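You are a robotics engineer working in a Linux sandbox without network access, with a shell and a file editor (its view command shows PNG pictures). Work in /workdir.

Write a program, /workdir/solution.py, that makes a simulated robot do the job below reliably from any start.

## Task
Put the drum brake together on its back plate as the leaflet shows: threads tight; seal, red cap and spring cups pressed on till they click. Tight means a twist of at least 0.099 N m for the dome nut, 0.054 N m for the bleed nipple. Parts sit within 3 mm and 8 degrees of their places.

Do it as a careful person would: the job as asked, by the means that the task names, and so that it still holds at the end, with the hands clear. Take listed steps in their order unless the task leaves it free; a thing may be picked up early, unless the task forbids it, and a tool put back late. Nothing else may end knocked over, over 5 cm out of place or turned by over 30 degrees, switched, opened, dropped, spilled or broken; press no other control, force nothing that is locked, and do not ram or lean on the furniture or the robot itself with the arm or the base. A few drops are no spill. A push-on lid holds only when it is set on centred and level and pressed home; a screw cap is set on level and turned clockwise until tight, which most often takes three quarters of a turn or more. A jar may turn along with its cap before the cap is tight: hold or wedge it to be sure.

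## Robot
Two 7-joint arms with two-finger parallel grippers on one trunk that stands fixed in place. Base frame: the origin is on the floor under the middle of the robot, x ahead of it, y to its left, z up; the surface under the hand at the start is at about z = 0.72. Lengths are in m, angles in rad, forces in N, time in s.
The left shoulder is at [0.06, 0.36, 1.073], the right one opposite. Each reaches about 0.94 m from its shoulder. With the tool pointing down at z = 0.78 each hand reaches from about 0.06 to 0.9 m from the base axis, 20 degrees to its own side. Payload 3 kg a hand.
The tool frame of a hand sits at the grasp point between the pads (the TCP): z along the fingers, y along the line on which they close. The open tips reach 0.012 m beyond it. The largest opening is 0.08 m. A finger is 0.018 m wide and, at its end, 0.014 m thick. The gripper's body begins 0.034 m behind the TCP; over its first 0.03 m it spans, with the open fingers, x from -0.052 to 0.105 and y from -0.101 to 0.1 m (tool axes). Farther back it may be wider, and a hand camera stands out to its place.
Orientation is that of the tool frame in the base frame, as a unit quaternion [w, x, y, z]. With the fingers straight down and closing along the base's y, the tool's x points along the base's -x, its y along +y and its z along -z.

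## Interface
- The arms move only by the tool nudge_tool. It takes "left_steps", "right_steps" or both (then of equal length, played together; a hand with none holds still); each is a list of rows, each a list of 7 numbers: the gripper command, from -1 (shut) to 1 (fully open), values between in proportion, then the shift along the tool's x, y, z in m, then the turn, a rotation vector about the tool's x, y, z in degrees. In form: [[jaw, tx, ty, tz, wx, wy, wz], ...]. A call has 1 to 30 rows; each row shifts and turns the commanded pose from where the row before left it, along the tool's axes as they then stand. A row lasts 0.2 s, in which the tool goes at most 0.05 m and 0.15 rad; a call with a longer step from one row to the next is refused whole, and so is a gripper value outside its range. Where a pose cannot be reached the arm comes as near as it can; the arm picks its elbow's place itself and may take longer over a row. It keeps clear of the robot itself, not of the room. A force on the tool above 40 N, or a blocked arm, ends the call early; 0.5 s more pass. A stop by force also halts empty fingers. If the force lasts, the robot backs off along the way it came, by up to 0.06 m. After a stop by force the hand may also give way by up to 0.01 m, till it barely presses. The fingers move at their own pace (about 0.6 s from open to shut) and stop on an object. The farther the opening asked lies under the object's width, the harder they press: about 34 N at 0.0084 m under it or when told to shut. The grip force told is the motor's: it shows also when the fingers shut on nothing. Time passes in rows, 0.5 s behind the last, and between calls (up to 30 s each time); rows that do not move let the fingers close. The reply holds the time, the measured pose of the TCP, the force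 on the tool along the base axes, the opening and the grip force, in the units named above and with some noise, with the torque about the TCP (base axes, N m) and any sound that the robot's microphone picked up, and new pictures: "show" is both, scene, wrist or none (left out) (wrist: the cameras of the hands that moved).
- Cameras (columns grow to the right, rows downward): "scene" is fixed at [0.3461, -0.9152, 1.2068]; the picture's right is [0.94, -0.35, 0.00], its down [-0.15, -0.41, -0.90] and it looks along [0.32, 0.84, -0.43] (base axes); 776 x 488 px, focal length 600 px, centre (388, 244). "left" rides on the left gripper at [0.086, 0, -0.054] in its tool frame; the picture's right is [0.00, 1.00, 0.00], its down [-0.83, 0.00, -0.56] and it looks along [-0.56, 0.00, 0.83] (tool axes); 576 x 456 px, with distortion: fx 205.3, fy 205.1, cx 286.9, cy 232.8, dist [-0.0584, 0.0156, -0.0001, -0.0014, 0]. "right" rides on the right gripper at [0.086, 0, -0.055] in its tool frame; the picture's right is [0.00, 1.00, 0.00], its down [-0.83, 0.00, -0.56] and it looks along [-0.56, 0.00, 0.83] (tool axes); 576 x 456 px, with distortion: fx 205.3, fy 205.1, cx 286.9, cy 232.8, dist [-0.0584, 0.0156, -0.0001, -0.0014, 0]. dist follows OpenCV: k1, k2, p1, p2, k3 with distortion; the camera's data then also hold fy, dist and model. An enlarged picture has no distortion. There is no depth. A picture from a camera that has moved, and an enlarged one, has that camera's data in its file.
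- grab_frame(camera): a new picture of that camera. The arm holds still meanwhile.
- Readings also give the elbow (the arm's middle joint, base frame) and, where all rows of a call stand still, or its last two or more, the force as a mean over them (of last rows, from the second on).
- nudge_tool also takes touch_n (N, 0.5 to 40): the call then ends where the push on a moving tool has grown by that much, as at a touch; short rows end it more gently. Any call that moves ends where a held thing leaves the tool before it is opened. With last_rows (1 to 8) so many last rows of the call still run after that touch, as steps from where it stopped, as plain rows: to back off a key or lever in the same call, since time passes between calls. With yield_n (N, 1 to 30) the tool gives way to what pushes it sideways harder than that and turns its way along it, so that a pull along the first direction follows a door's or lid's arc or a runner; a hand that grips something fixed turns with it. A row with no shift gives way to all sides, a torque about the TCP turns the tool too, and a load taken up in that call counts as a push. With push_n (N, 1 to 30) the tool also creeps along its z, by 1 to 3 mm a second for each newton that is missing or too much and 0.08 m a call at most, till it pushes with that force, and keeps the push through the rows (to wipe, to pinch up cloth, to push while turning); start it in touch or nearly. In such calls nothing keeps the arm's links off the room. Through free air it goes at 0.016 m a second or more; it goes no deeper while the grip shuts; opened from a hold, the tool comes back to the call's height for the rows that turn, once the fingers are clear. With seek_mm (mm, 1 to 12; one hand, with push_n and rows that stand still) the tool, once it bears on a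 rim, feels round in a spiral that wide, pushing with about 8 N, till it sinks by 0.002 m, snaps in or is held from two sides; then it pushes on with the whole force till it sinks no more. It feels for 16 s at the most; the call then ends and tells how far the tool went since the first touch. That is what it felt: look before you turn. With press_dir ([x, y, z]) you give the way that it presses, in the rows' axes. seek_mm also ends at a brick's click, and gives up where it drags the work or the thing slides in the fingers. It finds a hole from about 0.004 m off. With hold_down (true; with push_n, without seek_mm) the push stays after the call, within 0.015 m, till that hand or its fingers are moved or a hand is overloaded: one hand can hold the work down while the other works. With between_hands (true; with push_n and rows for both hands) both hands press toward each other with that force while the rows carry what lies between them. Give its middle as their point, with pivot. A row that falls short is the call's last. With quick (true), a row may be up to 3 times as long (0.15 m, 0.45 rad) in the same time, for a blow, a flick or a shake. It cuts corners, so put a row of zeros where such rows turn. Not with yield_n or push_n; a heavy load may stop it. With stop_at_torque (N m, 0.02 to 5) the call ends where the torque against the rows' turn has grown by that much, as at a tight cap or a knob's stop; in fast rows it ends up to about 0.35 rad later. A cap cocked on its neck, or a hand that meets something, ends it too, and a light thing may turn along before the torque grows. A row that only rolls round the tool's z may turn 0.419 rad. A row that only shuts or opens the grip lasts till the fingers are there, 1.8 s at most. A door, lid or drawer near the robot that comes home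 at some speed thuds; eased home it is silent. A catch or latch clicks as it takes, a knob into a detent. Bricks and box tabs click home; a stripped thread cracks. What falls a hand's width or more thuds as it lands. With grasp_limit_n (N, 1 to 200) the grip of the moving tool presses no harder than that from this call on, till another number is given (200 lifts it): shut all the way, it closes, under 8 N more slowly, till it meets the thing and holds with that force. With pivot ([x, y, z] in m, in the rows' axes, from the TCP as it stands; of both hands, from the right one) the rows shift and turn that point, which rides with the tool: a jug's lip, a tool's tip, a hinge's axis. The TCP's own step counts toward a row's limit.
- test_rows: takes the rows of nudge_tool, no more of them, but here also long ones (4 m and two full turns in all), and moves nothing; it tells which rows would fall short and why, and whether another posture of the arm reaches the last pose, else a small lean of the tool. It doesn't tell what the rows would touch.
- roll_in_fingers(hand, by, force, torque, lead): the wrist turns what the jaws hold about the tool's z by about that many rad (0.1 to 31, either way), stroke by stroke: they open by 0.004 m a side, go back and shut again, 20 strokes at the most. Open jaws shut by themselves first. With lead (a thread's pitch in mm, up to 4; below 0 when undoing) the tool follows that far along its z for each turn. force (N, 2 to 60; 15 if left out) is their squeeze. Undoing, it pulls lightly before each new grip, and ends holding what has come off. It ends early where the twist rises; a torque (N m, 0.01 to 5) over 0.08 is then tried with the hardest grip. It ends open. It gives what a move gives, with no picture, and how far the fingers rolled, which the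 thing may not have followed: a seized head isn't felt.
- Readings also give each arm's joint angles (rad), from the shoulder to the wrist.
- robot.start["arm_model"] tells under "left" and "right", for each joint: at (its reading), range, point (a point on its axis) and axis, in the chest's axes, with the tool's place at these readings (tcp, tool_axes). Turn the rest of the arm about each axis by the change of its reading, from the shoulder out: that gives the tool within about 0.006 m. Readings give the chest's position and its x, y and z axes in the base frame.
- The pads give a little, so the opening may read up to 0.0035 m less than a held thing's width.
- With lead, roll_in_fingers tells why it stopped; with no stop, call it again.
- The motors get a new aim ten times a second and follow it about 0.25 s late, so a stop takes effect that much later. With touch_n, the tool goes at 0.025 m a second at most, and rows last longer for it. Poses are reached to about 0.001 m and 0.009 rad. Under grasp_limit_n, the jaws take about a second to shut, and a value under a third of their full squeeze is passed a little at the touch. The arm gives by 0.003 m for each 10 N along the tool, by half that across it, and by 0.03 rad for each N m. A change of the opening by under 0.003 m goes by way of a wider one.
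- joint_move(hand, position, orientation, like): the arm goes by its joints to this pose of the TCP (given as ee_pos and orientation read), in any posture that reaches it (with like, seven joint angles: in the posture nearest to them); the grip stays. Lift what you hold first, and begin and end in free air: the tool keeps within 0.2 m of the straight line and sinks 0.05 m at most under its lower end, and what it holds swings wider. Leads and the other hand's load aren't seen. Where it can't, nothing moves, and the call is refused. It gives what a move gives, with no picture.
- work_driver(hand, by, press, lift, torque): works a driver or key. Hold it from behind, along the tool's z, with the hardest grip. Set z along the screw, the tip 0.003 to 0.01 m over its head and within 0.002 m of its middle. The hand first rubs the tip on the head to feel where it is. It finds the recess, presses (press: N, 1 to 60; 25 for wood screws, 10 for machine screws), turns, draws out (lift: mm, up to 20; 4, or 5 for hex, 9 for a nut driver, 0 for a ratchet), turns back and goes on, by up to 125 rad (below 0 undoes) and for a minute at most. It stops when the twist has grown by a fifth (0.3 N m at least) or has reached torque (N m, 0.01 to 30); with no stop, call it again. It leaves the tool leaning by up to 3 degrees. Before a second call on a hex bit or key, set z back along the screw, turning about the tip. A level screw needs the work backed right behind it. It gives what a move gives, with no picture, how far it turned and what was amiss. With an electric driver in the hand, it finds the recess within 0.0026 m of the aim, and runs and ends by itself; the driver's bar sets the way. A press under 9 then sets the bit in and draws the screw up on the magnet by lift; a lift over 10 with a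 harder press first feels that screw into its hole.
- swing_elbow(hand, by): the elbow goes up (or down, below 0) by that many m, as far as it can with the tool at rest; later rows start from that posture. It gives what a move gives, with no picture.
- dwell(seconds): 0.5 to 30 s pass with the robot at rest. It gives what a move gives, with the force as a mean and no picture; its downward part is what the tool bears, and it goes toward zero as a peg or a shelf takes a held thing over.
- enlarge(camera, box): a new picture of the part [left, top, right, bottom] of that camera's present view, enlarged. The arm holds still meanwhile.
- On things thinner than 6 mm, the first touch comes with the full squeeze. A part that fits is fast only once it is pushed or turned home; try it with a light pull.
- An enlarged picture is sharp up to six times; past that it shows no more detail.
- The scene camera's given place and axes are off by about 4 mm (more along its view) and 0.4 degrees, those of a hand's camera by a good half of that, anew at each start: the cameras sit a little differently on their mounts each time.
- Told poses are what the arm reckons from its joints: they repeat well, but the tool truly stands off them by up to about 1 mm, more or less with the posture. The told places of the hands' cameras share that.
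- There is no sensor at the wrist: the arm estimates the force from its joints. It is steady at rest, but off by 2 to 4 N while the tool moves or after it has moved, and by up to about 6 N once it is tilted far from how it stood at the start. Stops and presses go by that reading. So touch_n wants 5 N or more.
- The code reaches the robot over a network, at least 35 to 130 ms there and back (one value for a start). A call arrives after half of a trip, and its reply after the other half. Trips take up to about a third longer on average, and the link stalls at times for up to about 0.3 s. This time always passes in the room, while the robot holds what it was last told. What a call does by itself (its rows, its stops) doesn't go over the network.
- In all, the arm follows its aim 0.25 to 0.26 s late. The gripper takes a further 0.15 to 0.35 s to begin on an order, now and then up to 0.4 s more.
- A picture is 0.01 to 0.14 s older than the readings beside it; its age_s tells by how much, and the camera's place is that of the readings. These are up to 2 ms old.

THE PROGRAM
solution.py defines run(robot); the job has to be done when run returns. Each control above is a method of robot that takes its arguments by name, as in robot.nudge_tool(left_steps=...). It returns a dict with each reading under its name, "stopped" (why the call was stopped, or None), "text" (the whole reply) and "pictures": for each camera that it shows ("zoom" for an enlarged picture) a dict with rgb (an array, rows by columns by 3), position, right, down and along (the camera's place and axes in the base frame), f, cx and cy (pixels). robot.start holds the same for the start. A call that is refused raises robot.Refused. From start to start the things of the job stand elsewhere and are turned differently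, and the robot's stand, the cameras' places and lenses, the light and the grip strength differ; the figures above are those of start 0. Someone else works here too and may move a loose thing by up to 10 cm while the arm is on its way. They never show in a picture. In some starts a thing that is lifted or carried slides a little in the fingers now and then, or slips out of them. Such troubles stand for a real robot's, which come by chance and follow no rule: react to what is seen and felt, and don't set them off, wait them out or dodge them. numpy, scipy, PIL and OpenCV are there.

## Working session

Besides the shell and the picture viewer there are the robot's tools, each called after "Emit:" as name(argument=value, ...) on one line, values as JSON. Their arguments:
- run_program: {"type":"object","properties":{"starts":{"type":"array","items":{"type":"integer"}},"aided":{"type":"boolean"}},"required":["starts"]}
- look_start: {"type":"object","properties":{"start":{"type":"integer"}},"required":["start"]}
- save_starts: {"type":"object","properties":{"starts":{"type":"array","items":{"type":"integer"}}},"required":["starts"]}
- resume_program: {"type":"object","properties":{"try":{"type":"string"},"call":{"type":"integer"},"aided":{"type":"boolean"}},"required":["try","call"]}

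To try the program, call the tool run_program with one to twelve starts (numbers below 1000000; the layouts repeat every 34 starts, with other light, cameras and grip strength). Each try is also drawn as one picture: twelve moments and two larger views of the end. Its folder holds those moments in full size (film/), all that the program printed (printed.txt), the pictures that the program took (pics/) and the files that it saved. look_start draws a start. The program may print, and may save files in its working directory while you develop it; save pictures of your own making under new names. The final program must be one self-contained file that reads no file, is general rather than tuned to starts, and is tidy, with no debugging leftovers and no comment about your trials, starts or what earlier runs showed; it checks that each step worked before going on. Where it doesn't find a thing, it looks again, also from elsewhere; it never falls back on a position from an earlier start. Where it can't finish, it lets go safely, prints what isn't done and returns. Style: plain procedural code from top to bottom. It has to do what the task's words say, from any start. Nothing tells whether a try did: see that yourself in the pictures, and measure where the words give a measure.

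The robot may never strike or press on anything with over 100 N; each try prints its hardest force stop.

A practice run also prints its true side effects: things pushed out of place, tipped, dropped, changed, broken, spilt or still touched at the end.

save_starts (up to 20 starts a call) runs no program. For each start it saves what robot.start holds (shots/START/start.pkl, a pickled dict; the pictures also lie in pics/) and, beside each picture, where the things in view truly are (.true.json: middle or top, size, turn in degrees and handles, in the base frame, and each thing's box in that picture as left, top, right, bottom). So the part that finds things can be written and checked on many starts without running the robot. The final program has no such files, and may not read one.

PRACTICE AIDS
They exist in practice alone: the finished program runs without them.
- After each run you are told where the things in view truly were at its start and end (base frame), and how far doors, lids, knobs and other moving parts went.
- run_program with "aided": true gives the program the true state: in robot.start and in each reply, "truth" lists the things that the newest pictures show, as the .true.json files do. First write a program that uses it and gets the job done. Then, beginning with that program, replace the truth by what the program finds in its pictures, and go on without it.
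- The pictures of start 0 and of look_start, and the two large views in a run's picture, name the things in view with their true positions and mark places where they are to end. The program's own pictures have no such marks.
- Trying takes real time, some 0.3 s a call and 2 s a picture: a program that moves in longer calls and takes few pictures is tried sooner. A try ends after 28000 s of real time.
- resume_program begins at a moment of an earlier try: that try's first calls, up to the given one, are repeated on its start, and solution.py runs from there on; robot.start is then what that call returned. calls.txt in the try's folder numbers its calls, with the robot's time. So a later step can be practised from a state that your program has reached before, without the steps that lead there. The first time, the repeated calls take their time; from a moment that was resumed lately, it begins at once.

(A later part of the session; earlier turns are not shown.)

View /workdir/start0/pics/000_scene.png

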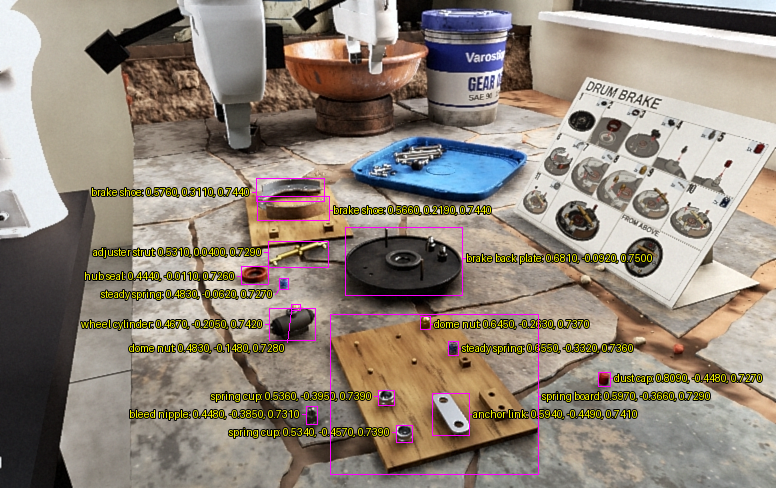

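```bash
cd /workdir; ls runs/002_start0 runs/003_start0 runs/004_start0 runs/010_start0; cat dev/mont.py
```

```text
runs/002_start0:
calls.txt
film
film.png
pics
printed.txt
solution.py
z0.png
z1.png
z2.png
z3.png
z4.png
z5.png
z6.png
z7.png

runs/003_start0:
calls.txt
f0.pkl
f0.png
film
film.png
pics
plate0.pkl
plate0.png
plate1.pkl
plate1.png
plate2.pkl
plate2.png
plate3.pkl
plate3.png
plate4.pkl
plate4.png
printed.txt
solution.py
z6.pkl
z6.png

runs/004_start0:
calls.txt
cap0.pkl
cap0.png
cap1.pkl
cap1.png
cap2.pkl
cap2.png
cup0.pkl
cup0.png
cup1.pkl
cup1.png
cup2.pkl
cup2.png
cyl0.pkl
cyl0.png
cyl1.pkl
cyl1.png
cyl2.pkl
cyl2.png
film
film.png
link0.pkl
link0.png
link1.pkl
link1.png
link2.pkl
link2.png
nip0.pkl
nip0.png
nip1.pkl
nip1.png
nip2.pkl
nip2.png
nut0.pkl
nut0.png
nut1.pkl
nut1.png
nut2.pkl
nut2.png
pics
printed.txt
seal0.pkl
seal0.png
seal1.pkl
seal1.png
seal2.pkl
seal2.png
shoeA0.pkl
shoeA0.png
shoeA1.pkl
shoeA1.png
shoeA2.pkl
shoeA2.png
shoeB0.pkl
shoeB0.png
shoeB1.pkl
shoeB1.png
shoeB2.pkl
shoeB2.png
solution.py
spring0.pkl
spring0.png
spring1.pkl
spring1.png
spring2.pkl
spring2.png
strut0.pkl
strut0.png
strut1.pkl
strut1.png
strut2.pkl
strut2.png
strut3.pkl
strut3.png

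runs/010_start0:
calls.txt
cu_adjusterstrut_5_0.pkl
cu_adjusterstrut_5_0.png
cu_adjusterstrut_5_0.truth
cu_adjusterstrut_5_1.pkl
cu_adjusterstrut_5_1.png
cu_adjusterstrut_5_1.truth
cu_anchorlink_6_0.pkl
cu_anchorlink_6_0.png
cu_anchorlink_6_0.truth
cu_anchorlink_6_1.pkl
cu_anchorlink_6_1.png
cu_anchorlink_6_1.truth
cu_bleednipple_12_0.pkl
cu_bleednipple_12_0.png
cu_bleednipple_12_0.truth
cu_bleednipple_12_1.pkl
cu_bleednipple_12_1.png
cu_bleednipple_12_1.truth
cu_brakebackplate_0_0.pkl
cu_brakebackplate_0_0.png
cu_brakebackplate_0_0.truth
cu_brakebackplate_0_1.pkl
cu_brakebackplate_0_1.png
cu_brakebackplate_0_1.truth
cu_brakeshoe_1_0.pkl
cu_brakeshoe_1_0.png
cu_brakeshoe_1_0.truth
cu_brakeshoe_1_1.pkl
cu_brakeshoe_1_1.png
cu_brakeshoe_1_1.truth
cu_brakeshoe_3_0.pkl
cu_brakeshoe_3_0.png
cu_brakeshoe_3_0.truth
cu_brakeshoe_3_1.pkl
cu_brakeshoe_3_1.png
cu_brakeshoe_3_1.truth
cu_domenut_10_0.pkl
cu_domenut_10_0.png
cu_domenut_10_0.truth
cu_domenut_10_1.pkl
cu_domenut_10_1.png
cu_domenut_10_1.truth
cu_domenut_8_0.pkl
cu_domenut_8_0.png
cu_domenut_8_0.truth
cu_domenut_8_1.pkl
cu_domenut_8_1.png
cu_domenut_8_1.truth
cu_dustcap_13_0.pkl
cu_dustcap_13_0.png
cu_dustcap_13_0.truth
cu_dustcap_13_1.pkl
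cu_dustcap_13_1.png
cu_dustcap_13_1.truth
cu_hubseal_14_0.pkl
cu_hubseal_14_0.png
cu_hubseal_14_0.truth
cu_hubseal_14_1.pkl
cu_hubseal_14_1.png
cu_hubseal_14_1.truth
cu_springboard_15_0.pkl
cu_springboard_15_0.png
cu_springboard_15_0.truth
cu_springboard_15_1.pkl
cu_springboard_15_1.png
cu_springboard_15_1.truth
cu_springcup_11_0.pkl
cu_springcup_11_0.png
cu_springcup_11_0.truth
cu_springcup_11_1.pkl
cu_springcup_11_1.png
cu_springcup_11_1.truth
cu_springcup_9_0.pkl
cu_springcup_9_0.png
cu_springcup_9_0.truth
cu_springcup_9_1.pkl
cu_springcup_9_1.png
cu_springcup_9_1.truth
cu_steadyspring_2_0.pkl
cu_steadyspring_2_0.png
cu_steadyspring_2_0.truth
cu_steadyspring_2_1.pkl
cu_steadyspring_2_1.png
cu_steadyspring_2_1.truth
cu_steadyspring_4_0.pkl
cu_steadyspring_4_0.png
cu_steadyspring_4_0.truth
cu_steadyspring_4_1.pkl
cu_steadyspring_4_1.png
cu_steadyspring_4_1.truth
cu_wheelcylinder_7_0.pkl
cu_wheelcylinder_7_0.png
cu_wheelcylinder_7_0.truth
cu_wheelcylinder_7_1.pkl
cu_wheelcylinder_7_1.png
cu_wheelcylinder_7_1.truth
film
film.png
fing_left.json
fing_left_0.pkl
fing_left_0.png
fing_left_1.pkl
fing_left_1.png
fing_left_2.pkl
fing_left_2.png
fing_right.json
fing_right_0.pkl
fing_right_0.png
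fing_right_1.pkl
fing_right_1.png
fing_right_2.pkl
fing_right_2.png
pics
printed.txt
solution.py
start.pkl
sv_0.43_-0.21.pkl
sv_0.43_-0.21.png
sv_0.43_-0.42.pkl
sv_0.43_-0.42.png
sv_0.43_0.22.pkl
sv_0.43_0.22.png
sv_0.43_0.44.pkl
sv_0.43_0.44.png
sv_0.43_0.pkl
sv_0.43_0.png
sv_0.62_-0.21.pkl
sv_0.62_-0.21.png
sv_0.62_-0.42.pkl
sv_0.62_-0.42.png
sv_0.62_0.22.pkl
sv_0.62_0.22.png
sv_0.62_0.44.pkl
sv_0.62_0.44.png
sv_0.62_0.pkl
sv_0.62_0.png
sv_0.81_-0.21.pkl
sv_0.81_-0.21.png
sv_0.81_-0.42.pkl
sv_0.81_-0.42.png
sv_0.81_0.22.pkl
sv_0.81_0.22.png
sv_0.81_0.44.pkl
sv_0.81_0.44.png
sv_0.81_0.pkl
sv_0.81_0.png
import sys,numpy as np
from PIL import Image
def mont(files,out,cols=3,scale=1):
    ims=[Image.open(f).convert('RGB') for f in files]
    w=max(i.width for i in ims);h=max(i.height for i in ims)
    M=Image.new('RGB',(w*cols,h*((len(ims)+cols-1)//cols)))
    for k,i in enumerate(ims): M.paste(i,(w*(k%cols),h*(k//cols)))
    if scale!=1: M=M.resize((int(M.width*scale),int(M.height*scale)),Image.LANCZOS)
    M.save(out)
if __name__=='__main__': mont(sys.argv[4:],sys.argv[1],int(sys.argv[2]),float(sys.argv[3]))
```

```bash
cd /workdir/runs/002_start0; python3 -c "
from PIL import Image
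for i in range(8): print(i, Image.open(f'z{i}.png').size)"; python3 ../../dev/mont.py /workdir/dev/m.png 3 1 z0.png z1.png z2.png z3.png z4.png z5.png z6.png z7.png; cd ../003_start0; python3 ../../dev/mont.py /workdir/dev/m2.png 3 1 plate?.png z6.png
```

```text
0 (776, 488)
1 (776, 488)
2 (776, 488)
3 (776, 488)
4 (776, 488)
5 (776, 488)
6 (776, 488)
7 (776, 488)
```

View /workdir/dev/m.png

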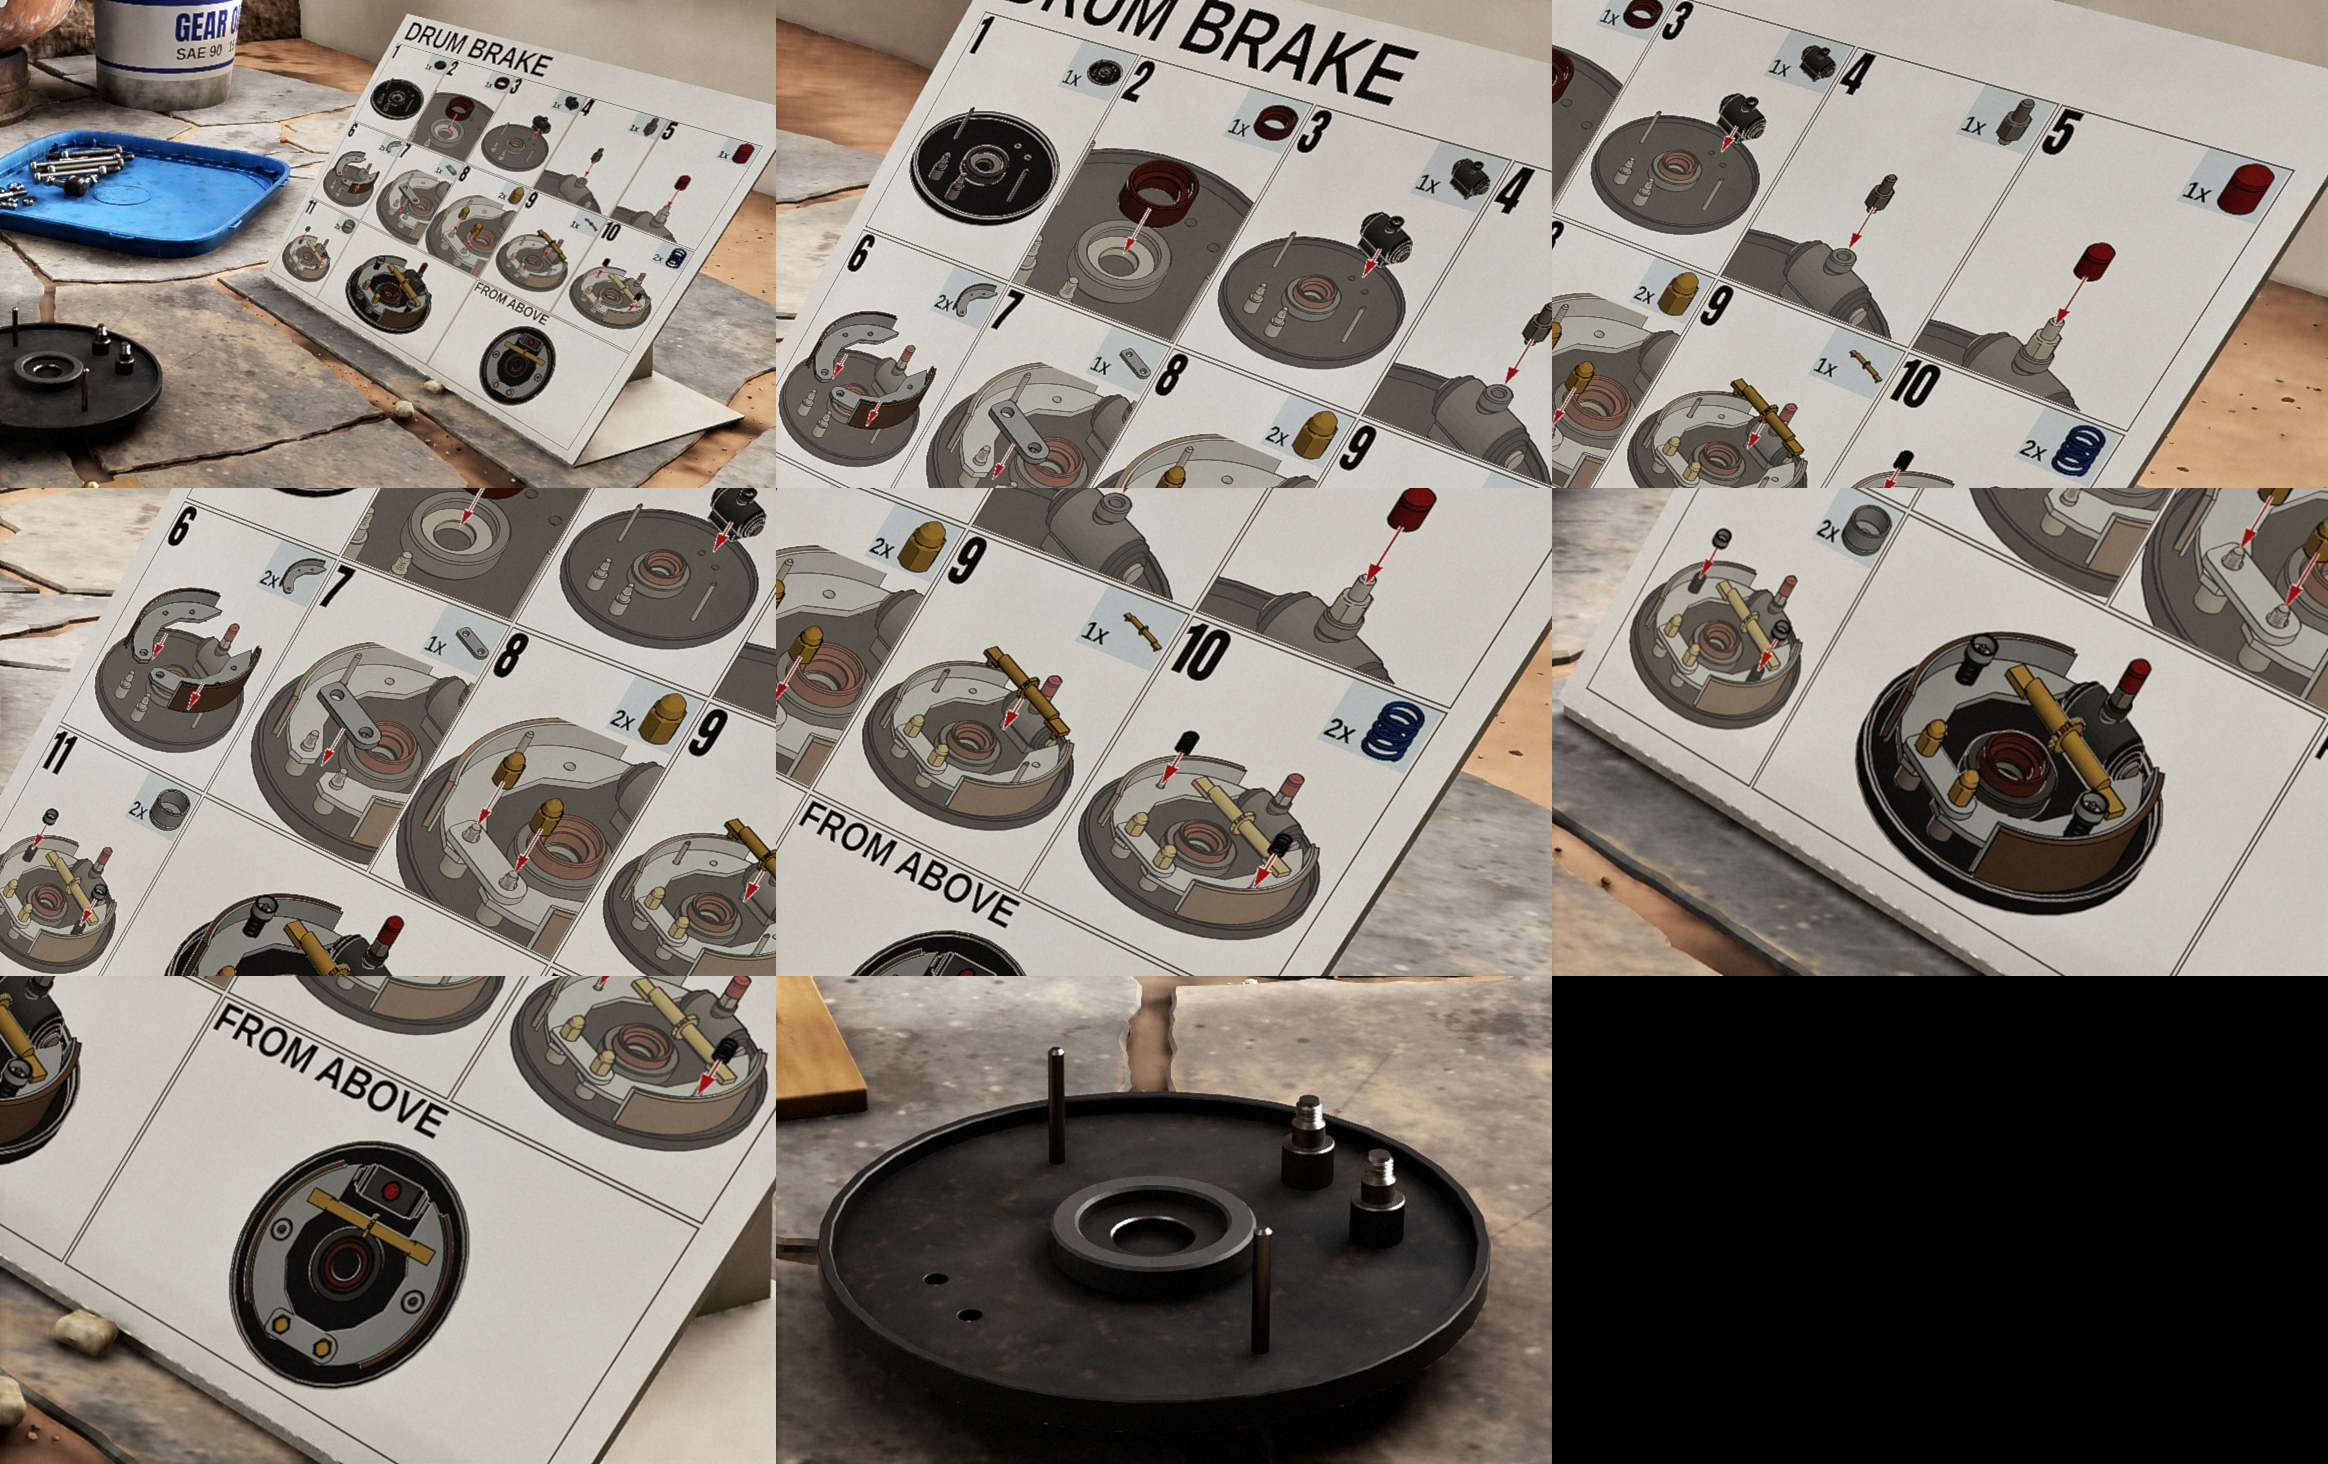

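View /workdir/dev/m2.png

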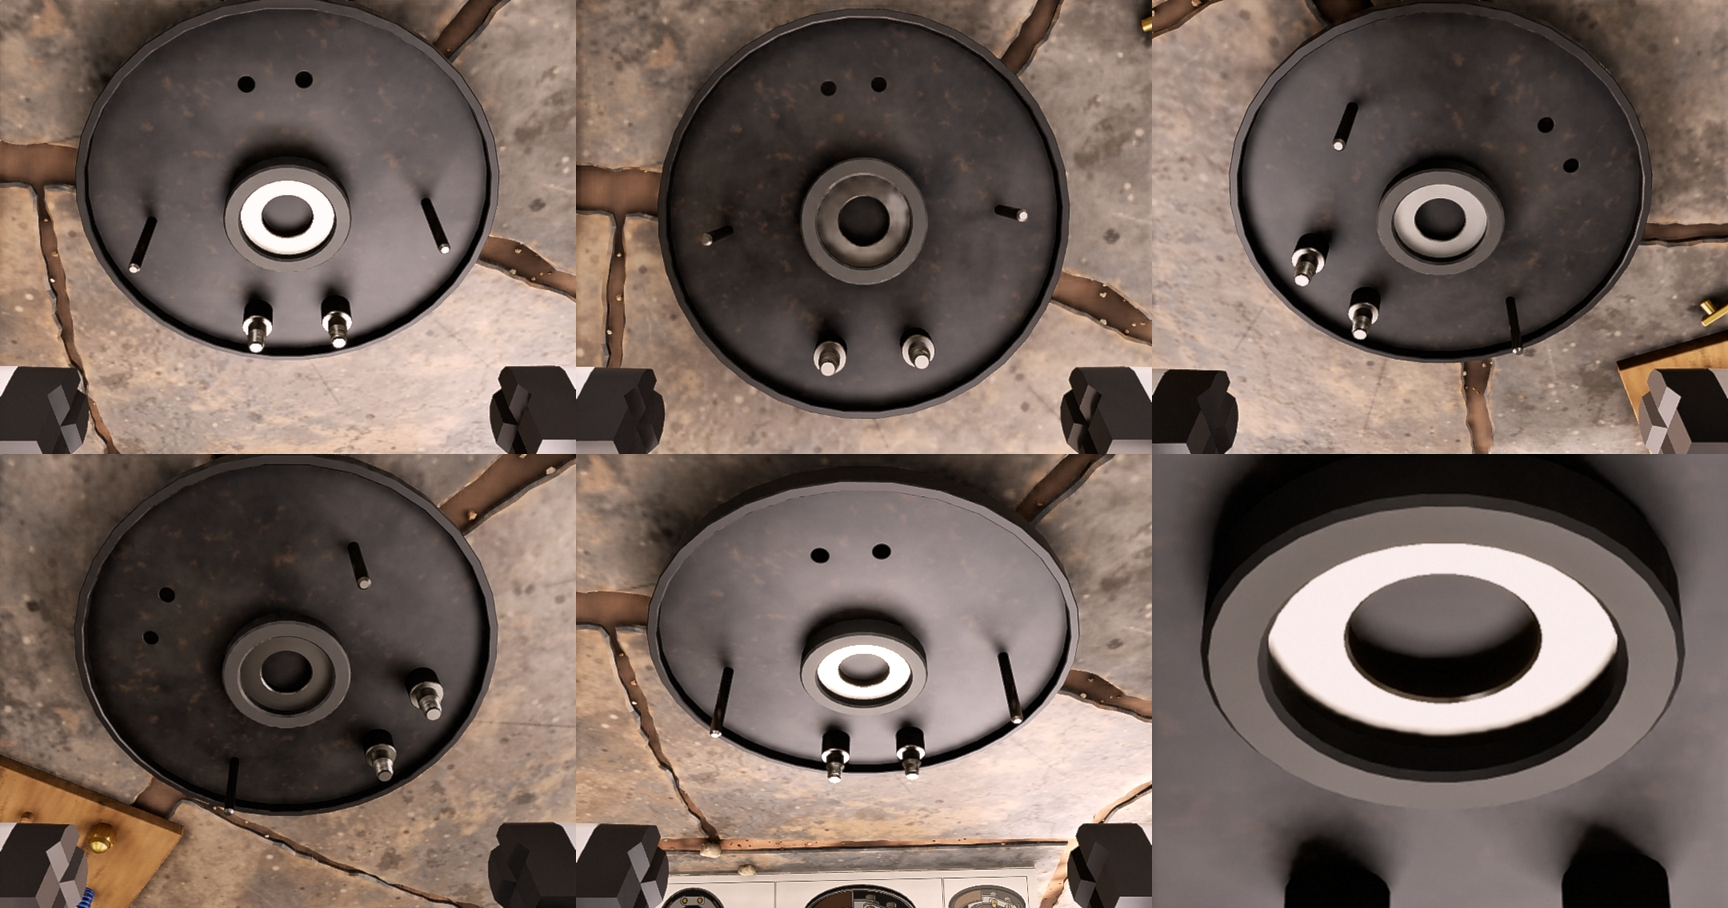

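```bash
cd /workdir/runs/004_start0; python3 ../../dev/mont.py /workdir/dev/m.png 3 1 seal?.png cyl?.png nip?.png cap?.png;  python3 ../../dev/mont.py /workdir/dev/m2.png 3 1 nut?.png spring?.png cup?.png link?.png;  python3 ../../dev/mont.py /workdir/dev/m3.png 3 1 shoe??.png strut?.png
```

```text
(no output)
```

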